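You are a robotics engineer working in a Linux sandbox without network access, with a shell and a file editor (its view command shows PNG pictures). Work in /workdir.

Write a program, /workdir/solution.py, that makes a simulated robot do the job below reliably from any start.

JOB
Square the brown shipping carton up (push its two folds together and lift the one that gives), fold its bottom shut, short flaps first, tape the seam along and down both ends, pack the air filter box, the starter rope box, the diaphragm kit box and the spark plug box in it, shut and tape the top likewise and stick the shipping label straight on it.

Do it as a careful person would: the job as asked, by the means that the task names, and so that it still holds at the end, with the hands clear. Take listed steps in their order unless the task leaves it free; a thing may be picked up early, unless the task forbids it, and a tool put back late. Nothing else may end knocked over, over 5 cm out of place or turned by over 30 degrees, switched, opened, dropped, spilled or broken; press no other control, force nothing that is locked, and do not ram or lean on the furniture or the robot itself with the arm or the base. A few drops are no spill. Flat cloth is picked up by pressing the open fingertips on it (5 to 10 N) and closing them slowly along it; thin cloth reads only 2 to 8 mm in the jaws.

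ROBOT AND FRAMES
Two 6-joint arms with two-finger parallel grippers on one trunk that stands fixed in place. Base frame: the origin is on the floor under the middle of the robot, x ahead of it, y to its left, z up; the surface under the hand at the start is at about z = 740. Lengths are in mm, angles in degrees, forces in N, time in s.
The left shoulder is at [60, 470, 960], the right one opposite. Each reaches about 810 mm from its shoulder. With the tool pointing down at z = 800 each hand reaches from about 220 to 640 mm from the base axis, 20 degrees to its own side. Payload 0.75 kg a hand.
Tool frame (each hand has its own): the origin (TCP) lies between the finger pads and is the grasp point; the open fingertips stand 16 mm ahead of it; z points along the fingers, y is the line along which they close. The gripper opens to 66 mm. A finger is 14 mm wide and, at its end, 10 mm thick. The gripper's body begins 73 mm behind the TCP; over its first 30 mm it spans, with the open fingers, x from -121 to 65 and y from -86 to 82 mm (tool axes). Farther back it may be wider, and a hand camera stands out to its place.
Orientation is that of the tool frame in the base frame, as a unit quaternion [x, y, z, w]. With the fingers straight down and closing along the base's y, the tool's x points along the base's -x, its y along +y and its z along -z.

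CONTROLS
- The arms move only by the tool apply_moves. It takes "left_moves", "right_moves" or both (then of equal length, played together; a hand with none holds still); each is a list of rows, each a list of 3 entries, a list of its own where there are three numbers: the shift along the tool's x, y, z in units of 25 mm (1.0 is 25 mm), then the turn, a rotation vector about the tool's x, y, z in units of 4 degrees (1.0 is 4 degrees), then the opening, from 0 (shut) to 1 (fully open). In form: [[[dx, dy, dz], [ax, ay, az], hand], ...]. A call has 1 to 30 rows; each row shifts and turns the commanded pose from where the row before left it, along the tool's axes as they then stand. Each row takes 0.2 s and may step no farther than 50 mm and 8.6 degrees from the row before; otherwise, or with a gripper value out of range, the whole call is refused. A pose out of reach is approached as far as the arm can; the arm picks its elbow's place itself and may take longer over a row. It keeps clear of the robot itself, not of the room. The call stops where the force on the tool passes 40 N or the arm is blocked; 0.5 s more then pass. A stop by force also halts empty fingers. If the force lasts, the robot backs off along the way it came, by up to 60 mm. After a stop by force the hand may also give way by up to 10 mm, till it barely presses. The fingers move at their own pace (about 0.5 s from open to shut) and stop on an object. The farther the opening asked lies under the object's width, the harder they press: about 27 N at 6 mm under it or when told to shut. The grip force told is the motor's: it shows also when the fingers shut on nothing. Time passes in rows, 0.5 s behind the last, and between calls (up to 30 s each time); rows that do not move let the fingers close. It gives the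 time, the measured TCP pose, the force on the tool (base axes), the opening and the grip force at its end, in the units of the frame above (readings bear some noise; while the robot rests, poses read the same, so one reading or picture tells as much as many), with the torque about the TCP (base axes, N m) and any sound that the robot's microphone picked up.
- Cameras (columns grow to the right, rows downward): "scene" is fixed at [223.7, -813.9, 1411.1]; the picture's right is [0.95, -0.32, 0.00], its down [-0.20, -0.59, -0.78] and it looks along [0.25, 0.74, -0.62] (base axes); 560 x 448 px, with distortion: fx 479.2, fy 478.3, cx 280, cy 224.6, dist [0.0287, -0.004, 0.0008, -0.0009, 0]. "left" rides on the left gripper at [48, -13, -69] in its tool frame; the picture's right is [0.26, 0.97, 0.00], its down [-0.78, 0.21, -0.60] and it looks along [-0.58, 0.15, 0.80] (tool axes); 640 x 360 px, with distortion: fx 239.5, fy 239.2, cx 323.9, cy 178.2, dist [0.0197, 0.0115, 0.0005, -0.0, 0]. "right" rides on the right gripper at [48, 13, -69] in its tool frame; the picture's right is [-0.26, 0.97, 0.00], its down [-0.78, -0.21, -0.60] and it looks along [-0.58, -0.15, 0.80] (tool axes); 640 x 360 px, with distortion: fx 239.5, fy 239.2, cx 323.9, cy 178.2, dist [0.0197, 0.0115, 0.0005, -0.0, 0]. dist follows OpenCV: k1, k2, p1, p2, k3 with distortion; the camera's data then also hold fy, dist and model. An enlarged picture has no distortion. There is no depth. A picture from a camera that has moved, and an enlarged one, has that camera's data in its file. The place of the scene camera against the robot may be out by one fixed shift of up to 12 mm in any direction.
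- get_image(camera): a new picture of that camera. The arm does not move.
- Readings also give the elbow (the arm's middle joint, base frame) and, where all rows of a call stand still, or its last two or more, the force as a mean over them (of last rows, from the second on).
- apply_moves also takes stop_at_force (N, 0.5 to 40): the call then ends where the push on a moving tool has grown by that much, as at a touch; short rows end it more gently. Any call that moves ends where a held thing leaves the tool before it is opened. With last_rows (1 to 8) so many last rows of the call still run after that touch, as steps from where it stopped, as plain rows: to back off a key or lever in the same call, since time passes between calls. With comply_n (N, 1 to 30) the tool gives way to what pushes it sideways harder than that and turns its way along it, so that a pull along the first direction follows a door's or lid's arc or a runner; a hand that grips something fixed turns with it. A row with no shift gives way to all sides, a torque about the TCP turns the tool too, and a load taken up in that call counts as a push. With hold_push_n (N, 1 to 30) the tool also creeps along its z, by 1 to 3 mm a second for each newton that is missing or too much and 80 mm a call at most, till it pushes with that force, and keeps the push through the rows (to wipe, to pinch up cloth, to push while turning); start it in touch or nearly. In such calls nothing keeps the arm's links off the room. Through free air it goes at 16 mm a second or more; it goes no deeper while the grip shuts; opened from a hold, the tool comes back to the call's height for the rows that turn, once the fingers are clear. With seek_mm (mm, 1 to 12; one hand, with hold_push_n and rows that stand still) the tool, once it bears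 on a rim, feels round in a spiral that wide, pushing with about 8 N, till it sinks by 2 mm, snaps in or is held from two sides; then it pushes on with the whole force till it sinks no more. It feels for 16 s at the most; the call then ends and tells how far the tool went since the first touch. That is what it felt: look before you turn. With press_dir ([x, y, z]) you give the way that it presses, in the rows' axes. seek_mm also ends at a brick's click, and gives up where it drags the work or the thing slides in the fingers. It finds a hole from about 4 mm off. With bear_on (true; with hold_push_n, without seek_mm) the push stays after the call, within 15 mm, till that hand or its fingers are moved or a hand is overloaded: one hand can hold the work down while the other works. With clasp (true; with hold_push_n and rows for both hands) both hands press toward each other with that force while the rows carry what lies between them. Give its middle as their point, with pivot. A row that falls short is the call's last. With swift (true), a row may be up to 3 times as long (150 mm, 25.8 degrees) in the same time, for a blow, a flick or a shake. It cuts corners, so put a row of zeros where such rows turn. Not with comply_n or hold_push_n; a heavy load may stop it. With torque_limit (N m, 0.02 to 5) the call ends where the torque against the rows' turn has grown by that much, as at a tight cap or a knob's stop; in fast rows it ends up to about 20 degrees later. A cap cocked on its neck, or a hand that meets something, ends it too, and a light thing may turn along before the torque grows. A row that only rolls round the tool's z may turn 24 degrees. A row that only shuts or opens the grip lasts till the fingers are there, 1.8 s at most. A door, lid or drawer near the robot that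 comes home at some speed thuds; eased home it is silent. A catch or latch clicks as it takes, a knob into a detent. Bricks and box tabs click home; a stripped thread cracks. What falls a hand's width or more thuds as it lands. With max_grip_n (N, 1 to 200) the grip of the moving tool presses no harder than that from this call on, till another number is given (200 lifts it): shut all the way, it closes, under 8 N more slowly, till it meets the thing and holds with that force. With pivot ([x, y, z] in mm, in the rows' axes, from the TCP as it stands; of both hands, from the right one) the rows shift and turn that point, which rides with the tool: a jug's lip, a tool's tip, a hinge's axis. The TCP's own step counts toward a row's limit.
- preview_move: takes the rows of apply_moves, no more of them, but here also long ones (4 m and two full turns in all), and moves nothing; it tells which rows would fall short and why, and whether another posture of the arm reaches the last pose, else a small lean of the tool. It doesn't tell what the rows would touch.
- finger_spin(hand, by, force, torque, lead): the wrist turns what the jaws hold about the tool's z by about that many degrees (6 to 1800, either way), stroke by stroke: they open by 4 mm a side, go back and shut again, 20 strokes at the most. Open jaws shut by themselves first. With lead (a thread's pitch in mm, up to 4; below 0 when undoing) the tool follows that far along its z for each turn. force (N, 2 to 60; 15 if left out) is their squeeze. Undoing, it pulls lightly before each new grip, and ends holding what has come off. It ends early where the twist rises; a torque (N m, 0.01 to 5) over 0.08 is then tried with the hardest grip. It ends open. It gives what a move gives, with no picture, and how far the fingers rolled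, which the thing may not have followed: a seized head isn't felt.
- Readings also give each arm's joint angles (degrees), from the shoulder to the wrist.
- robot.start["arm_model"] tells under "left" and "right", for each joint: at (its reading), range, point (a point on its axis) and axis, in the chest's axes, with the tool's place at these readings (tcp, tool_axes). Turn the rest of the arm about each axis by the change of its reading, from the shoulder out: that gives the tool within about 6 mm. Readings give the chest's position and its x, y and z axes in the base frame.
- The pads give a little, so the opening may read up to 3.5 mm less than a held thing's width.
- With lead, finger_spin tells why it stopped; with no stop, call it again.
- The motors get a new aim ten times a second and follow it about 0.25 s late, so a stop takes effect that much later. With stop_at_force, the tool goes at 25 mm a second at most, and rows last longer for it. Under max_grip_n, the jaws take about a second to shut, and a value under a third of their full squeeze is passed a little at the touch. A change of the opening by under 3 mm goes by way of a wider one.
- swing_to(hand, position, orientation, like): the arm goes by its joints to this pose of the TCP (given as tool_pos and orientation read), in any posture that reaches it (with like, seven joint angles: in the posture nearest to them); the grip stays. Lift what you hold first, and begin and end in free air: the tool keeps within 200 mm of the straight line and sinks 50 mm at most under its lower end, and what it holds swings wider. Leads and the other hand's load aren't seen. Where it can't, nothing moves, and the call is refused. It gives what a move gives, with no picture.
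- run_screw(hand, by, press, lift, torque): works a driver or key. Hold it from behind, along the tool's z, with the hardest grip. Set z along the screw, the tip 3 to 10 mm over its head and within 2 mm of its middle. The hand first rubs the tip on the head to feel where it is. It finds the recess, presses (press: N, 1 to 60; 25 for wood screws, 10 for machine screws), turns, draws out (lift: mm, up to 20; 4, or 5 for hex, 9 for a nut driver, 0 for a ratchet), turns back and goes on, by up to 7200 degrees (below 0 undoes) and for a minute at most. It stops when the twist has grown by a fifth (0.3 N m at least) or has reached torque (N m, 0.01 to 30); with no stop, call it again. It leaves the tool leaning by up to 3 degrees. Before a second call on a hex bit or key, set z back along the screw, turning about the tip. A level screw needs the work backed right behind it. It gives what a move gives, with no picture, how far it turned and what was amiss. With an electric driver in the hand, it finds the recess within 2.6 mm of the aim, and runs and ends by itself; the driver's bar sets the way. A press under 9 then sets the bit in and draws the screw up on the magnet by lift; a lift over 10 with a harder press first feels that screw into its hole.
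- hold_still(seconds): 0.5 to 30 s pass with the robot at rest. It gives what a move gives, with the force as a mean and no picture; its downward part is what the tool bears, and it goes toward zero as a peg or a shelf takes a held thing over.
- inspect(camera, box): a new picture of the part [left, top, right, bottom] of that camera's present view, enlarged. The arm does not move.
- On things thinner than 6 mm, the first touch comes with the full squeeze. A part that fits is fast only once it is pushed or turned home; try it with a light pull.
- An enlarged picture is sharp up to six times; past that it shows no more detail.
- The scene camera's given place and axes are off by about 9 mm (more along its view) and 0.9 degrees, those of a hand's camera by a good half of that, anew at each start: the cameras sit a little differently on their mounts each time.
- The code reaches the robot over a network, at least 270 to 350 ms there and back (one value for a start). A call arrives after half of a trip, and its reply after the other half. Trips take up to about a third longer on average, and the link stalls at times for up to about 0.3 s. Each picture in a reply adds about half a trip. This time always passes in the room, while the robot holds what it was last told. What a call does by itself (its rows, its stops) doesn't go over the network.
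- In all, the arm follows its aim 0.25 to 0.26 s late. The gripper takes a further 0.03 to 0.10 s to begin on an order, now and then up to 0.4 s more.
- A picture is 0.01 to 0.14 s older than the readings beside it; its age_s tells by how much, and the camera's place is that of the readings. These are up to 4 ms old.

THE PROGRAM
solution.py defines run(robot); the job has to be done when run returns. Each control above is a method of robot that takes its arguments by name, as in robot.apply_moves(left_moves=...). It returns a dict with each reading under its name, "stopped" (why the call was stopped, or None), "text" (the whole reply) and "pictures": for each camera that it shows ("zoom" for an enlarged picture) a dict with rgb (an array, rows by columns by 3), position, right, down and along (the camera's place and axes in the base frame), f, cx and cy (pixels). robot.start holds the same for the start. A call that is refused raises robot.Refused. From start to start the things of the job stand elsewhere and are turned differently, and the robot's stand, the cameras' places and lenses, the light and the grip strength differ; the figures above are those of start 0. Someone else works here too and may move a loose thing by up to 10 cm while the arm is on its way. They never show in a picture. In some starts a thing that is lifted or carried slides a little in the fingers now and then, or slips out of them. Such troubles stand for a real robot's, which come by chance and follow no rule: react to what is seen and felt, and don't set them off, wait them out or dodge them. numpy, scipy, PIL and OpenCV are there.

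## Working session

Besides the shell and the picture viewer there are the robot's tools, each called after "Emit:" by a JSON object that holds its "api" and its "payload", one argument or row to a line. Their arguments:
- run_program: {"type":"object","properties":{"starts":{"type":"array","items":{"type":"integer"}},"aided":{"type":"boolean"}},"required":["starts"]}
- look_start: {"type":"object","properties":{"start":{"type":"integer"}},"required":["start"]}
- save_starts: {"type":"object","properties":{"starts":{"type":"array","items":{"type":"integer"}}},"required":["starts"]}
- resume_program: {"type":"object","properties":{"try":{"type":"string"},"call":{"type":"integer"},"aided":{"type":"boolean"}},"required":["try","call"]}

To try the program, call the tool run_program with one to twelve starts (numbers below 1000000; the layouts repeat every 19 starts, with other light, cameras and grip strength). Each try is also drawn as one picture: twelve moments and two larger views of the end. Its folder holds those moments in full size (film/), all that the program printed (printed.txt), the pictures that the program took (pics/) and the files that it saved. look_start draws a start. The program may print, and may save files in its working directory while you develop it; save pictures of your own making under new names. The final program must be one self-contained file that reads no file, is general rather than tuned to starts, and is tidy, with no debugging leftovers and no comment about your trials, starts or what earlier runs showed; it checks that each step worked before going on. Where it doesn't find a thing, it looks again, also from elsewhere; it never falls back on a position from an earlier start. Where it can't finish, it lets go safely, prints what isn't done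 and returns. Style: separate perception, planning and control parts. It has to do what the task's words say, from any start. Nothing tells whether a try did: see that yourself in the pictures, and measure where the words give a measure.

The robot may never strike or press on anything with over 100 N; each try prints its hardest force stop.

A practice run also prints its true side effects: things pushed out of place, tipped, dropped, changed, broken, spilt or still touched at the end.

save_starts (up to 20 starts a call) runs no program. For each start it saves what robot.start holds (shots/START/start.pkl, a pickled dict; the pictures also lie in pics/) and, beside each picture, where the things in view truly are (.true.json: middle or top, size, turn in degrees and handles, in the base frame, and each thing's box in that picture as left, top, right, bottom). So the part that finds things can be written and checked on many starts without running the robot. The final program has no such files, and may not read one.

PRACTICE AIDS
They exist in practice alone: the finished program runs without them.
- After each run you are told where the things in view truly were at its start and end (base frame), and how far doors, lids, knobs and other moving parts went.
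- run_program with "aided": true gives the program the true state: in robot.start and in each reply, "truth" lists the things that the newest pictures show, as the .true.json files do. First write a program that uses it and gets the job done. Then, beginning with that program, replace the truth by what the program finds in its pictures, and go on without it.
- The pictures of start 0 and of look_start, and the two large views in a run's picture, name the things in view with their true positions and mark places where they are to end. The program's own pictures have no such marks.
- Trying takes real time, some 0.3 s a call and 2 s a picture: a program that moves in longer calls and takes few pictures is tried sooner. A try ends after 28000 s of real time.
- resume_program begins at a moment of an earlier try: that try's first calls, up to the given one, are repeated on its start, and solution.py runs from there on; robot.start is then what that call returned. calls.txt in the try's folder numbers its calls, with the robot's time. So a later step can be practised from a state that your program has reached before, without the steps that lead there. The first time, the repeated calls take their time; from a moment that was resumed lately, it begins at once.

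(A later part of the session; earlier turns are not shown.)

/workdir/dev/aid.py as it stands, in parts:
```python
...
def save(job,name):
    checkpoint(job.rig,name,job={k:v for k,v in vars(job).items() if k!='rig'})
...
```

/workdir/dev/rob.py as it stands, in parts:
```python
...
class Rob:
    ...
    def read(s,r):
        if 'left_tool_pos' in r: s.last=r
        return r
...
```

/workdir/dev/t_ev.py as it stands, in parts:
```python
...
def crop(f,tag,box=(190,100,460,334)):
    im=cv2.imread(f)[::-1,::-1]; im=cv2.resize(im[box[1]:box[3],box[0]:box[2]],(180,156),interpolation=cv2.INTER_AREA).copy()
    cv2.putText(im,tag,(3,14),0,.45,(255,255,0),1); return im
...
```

View /workdir/v/a.png

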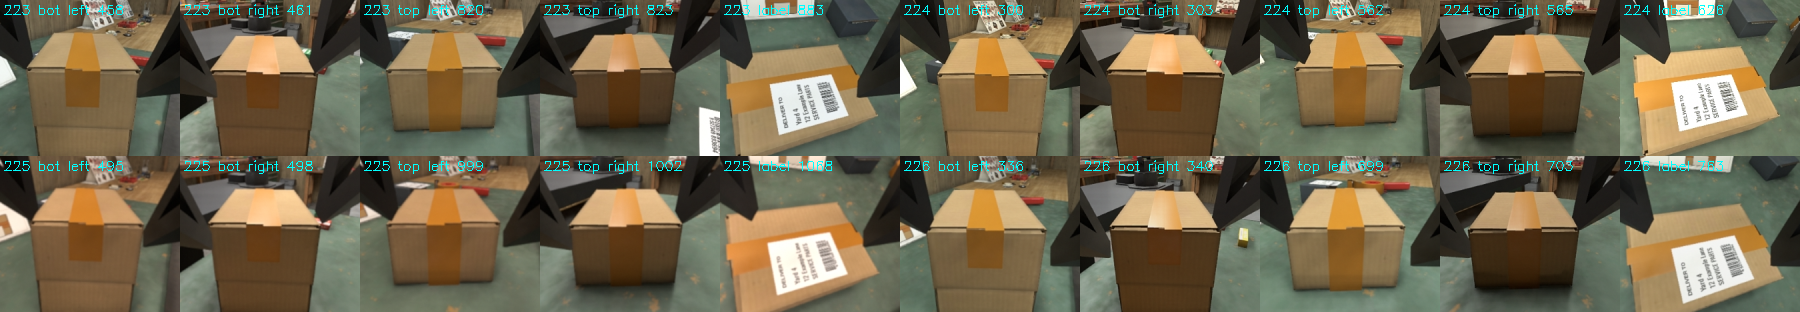

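View /workdir/v/ends085.png

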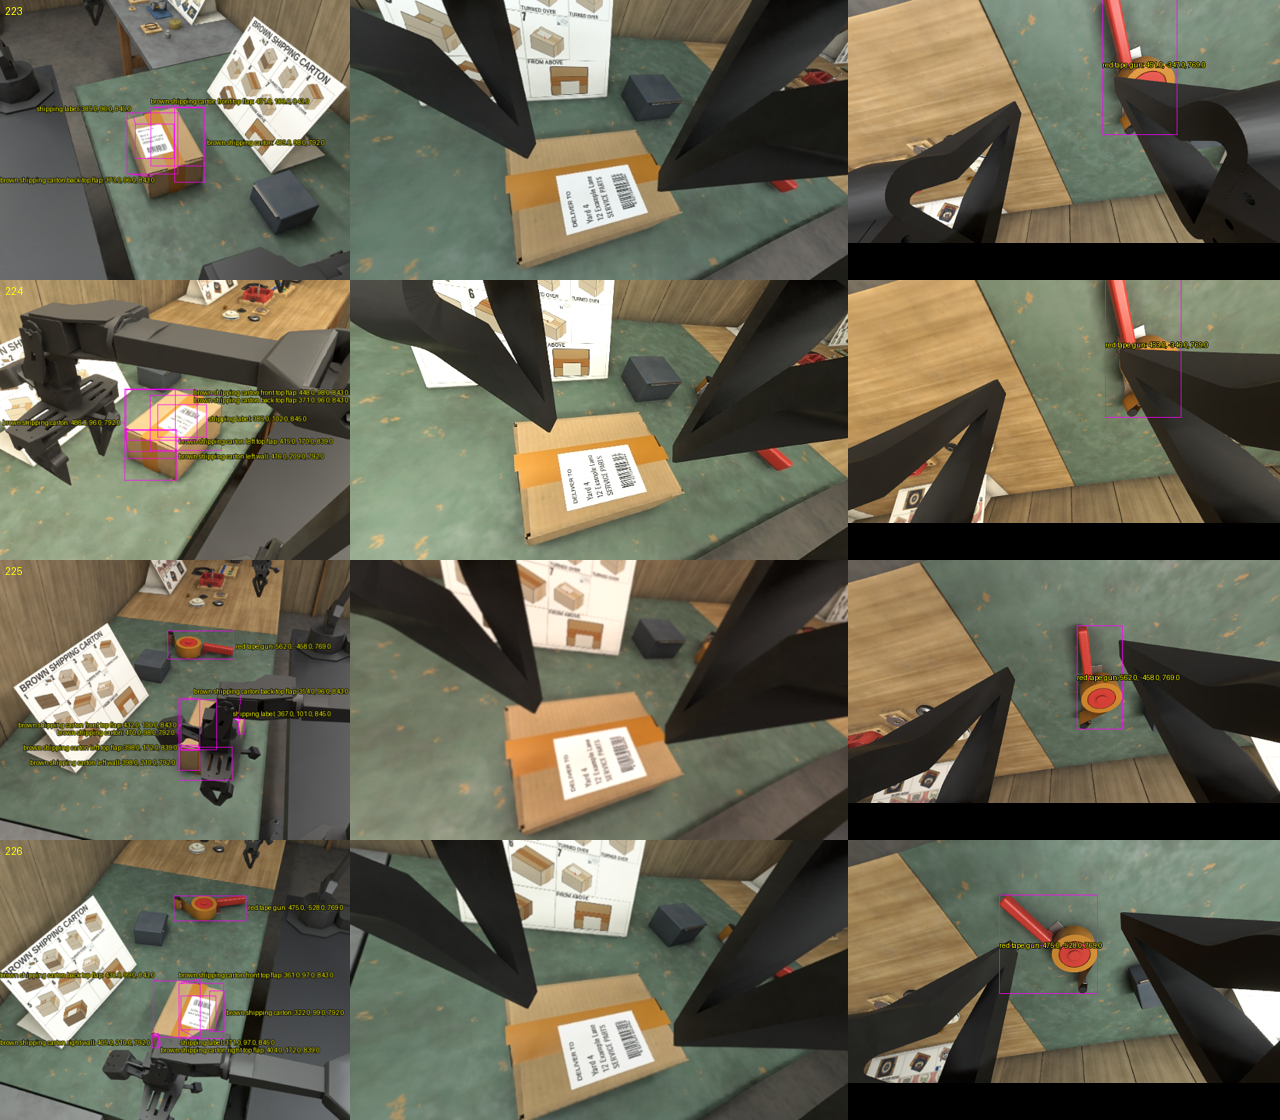

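```bash
cd /workdir; timeout 100 python3 - <<'E'
from PIL import Image, ImageDraw
import numpy as np, glob, json
sheet=Image.new('RGB',(1600,760))
for i,n in enumerate((340,703)):
    f=glob.glob(f'runs/085_start226/pics/*{n}_right.png')[0]
    a=np.array(Image.open(f).convert('RGB').rotate(180).crop((190,100,460,334)).resize((400,347))).astype(float)
    sheet.paste(Image.fromarray(np.clip(a*2.8,0,255).astype('uint8')),(i*400,0))
for i,(k,lo,hi) in enumerate(((223,461,820),(224,303,562),(225,498,999),(226,340,577))):
    best=None
    for f in sorted(glob.glob(f'runs/085_start{k}/pics/*_[lr]*.png')):
        n=int(f.split('/')[-1].split('_')[0])
        if not lo<n<hi: continue
        im=np.array(Image.open(f).convert('HSV')).astype(int)[::2,::2]; h,s,v=im.transpose(2,0,1); ok=(s>120)&(v>60)
        blue=ok&(h>135)&(h<170); green=ok&(h>70)&(h<115)
        if blue.sum()<15: continue
        c=np.argwhere(blue).mean(0); yy,xx=np.indices(h.shape); near=np.hypot(yy-c[0],xx-c[1])<45
        card=(near&(h>10)&(h<30)&(s>80)).sum()
        if card>1500: best=(n,f,c)
    if best:
        n,f,c=best; im=Image.open(f).convert('RGB'); y,x=(2*c).astype(int)
        t=im.crop((x-130,y-130,x+130,y+130)).resize((400,400)); ImageDraw.Draw(t).text((5,5),f'{k} {n}',fill='yellow'); sheet.paste(t,(i*400,355))
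sheet.save('v/b.png')
E
grep -n "open(\|pickle\|truth\|imwrite\|\.save(\|TODO\|debug" solution.py; grep -n "^import\|^from" solution.py; grep -n "print(" solution.py; python3 -c "import ast;ast.parse(open('solution.py').read());print('ok')"; cmp solution.py runs/085_start226/solution.py && echo "as run"; for k in 217 218 219 220 221 222; do echo $k; cut -c1-110 runs/082_start$k/printed.txt | sort | uniq -c; done
```

```text
6:import contextlib
7:import functools
8:import itertools
9:import re
11:import cv2
12:import numpy as np
13:from scipy.ndimage import map_coordinates
14:from scipy.optimize import least_squares
15:from scipy.spatial.distance import cdist
16:from scipy.spatial.transform import Rotation
142:def footprint(pose, half):
778:def with_pale_print(view, blob):
797:            for blob in (with_pale_print(view, patch), patch):
1978:            if table.all_in(free, footprint(pose, half)) and space.off(footprint(pose, half)).min() > 26:
2011:    rim = footprint(Pose((*pose.pos[:2], TABLE + 4), pose.rot), half)
2416:            if hinders or zones.off(footprint(pose, half)).min() < 2:
3093:                print(f"Mishap: {mishap}.")
3139:            print(f"Not done ({cause}): " + "; ".join(name for name, _ in steps[k:]) + ".")
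3141:    print("Done: the carton is packed, taped and labelled.")
ok
as run
217
      1 Done: the carton is packed, taped and labelled.
      1 Mishap: stopped in row 16 (right hand): the held thing left the tool; the commanded pose is now the measured o
      1 Mishap: the carton was not found.
      6 Mishap: there is no way to stand the tape gun up.
218
      1 Done: the carton is packed, taped and labelled.
219
      1 Done: the carton is packed, taped and labelled.
      1 Mishap: stopped in row 14 (right hand): the held thing left the tool; the commanded pose is now the measured o
      1 Mishap: stopped in row 3 (right hand): the force on the tool passed its limit at 40 N (the readings are from a
      1 Mishap: the starter rope box was missed.
220
      1 Mishap: stopped in row 17 (right hand): the force on the tool passed its limit at 40 N (the readings are from 
      1 Mishap: stopped in row 26 (right hand): the held thing left the tool; the commanded pose is now the measured o
      8 Mishap: the tape gun has slid in the fingers.
     34 Mishap: there is no way to grip the fallen tape gun.
      1 Not done (there is no way to grip the fallen tape gun): shutting and taping the top; sticking the label on; ge
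221
      1 Done: the carton is packed, taped and labelled.
      1 Mishap: the spark plug box was missed.
      1 Mishap: the tape gun has slid in the fingers.
222
      1 Done: the carton is packed, taped and labelled.
      1 Mishap: stopped in row 1 (left hand): the held thing left the tool; the commanded pose is now the measured one
      1 Mishap: stopped in row 13 (left hand): the held thing left the tool; the commanded pose is now the measured on
      1 Mishap: the tape does not take on the wall.
      1 Mishap: the tape gun has slid in the fingers.
      1 Mishap: there is no way to get at the air filter box.
```

View /workdir/v/b.png

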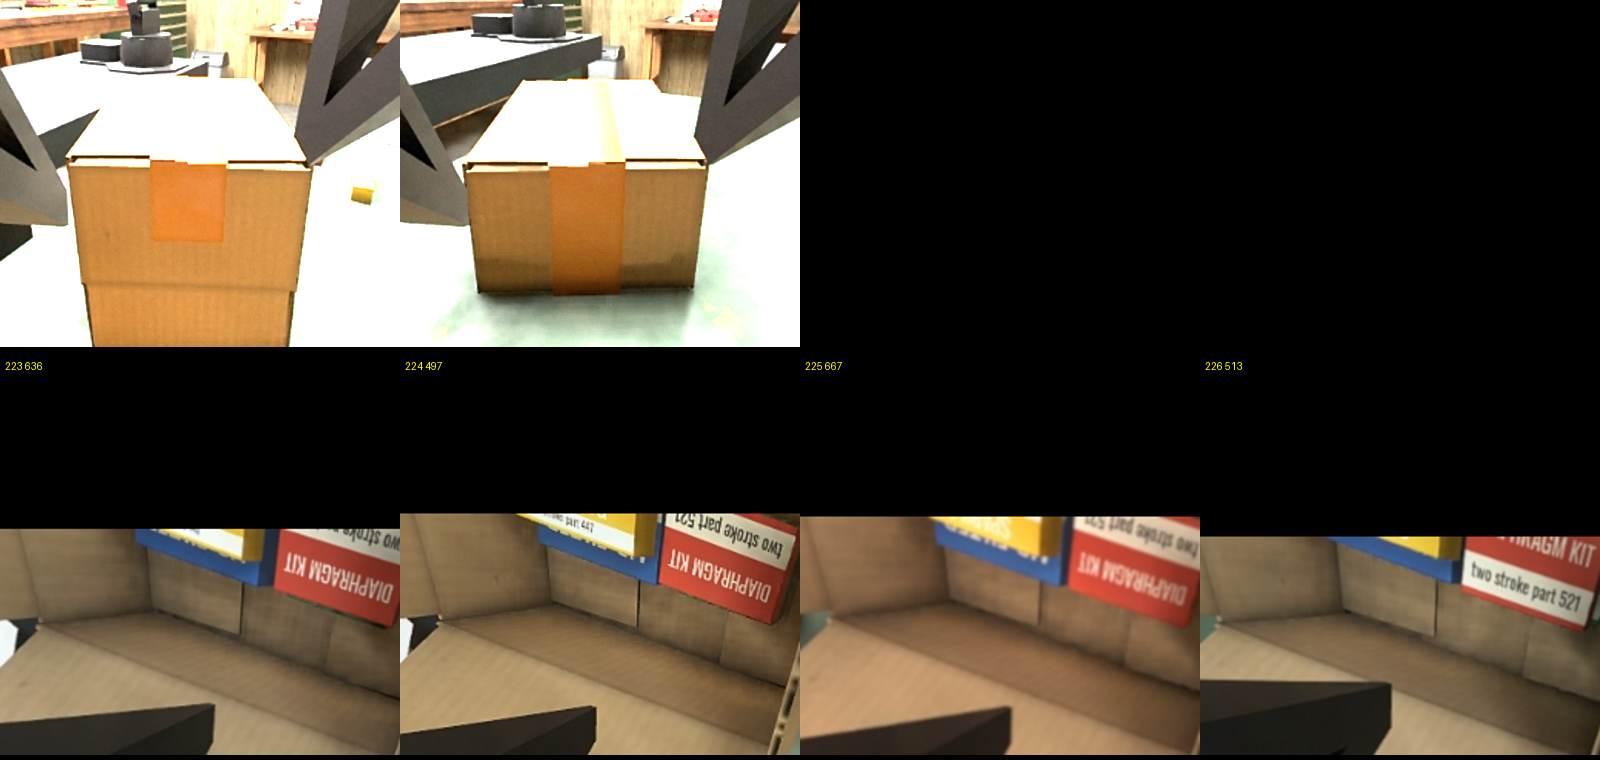

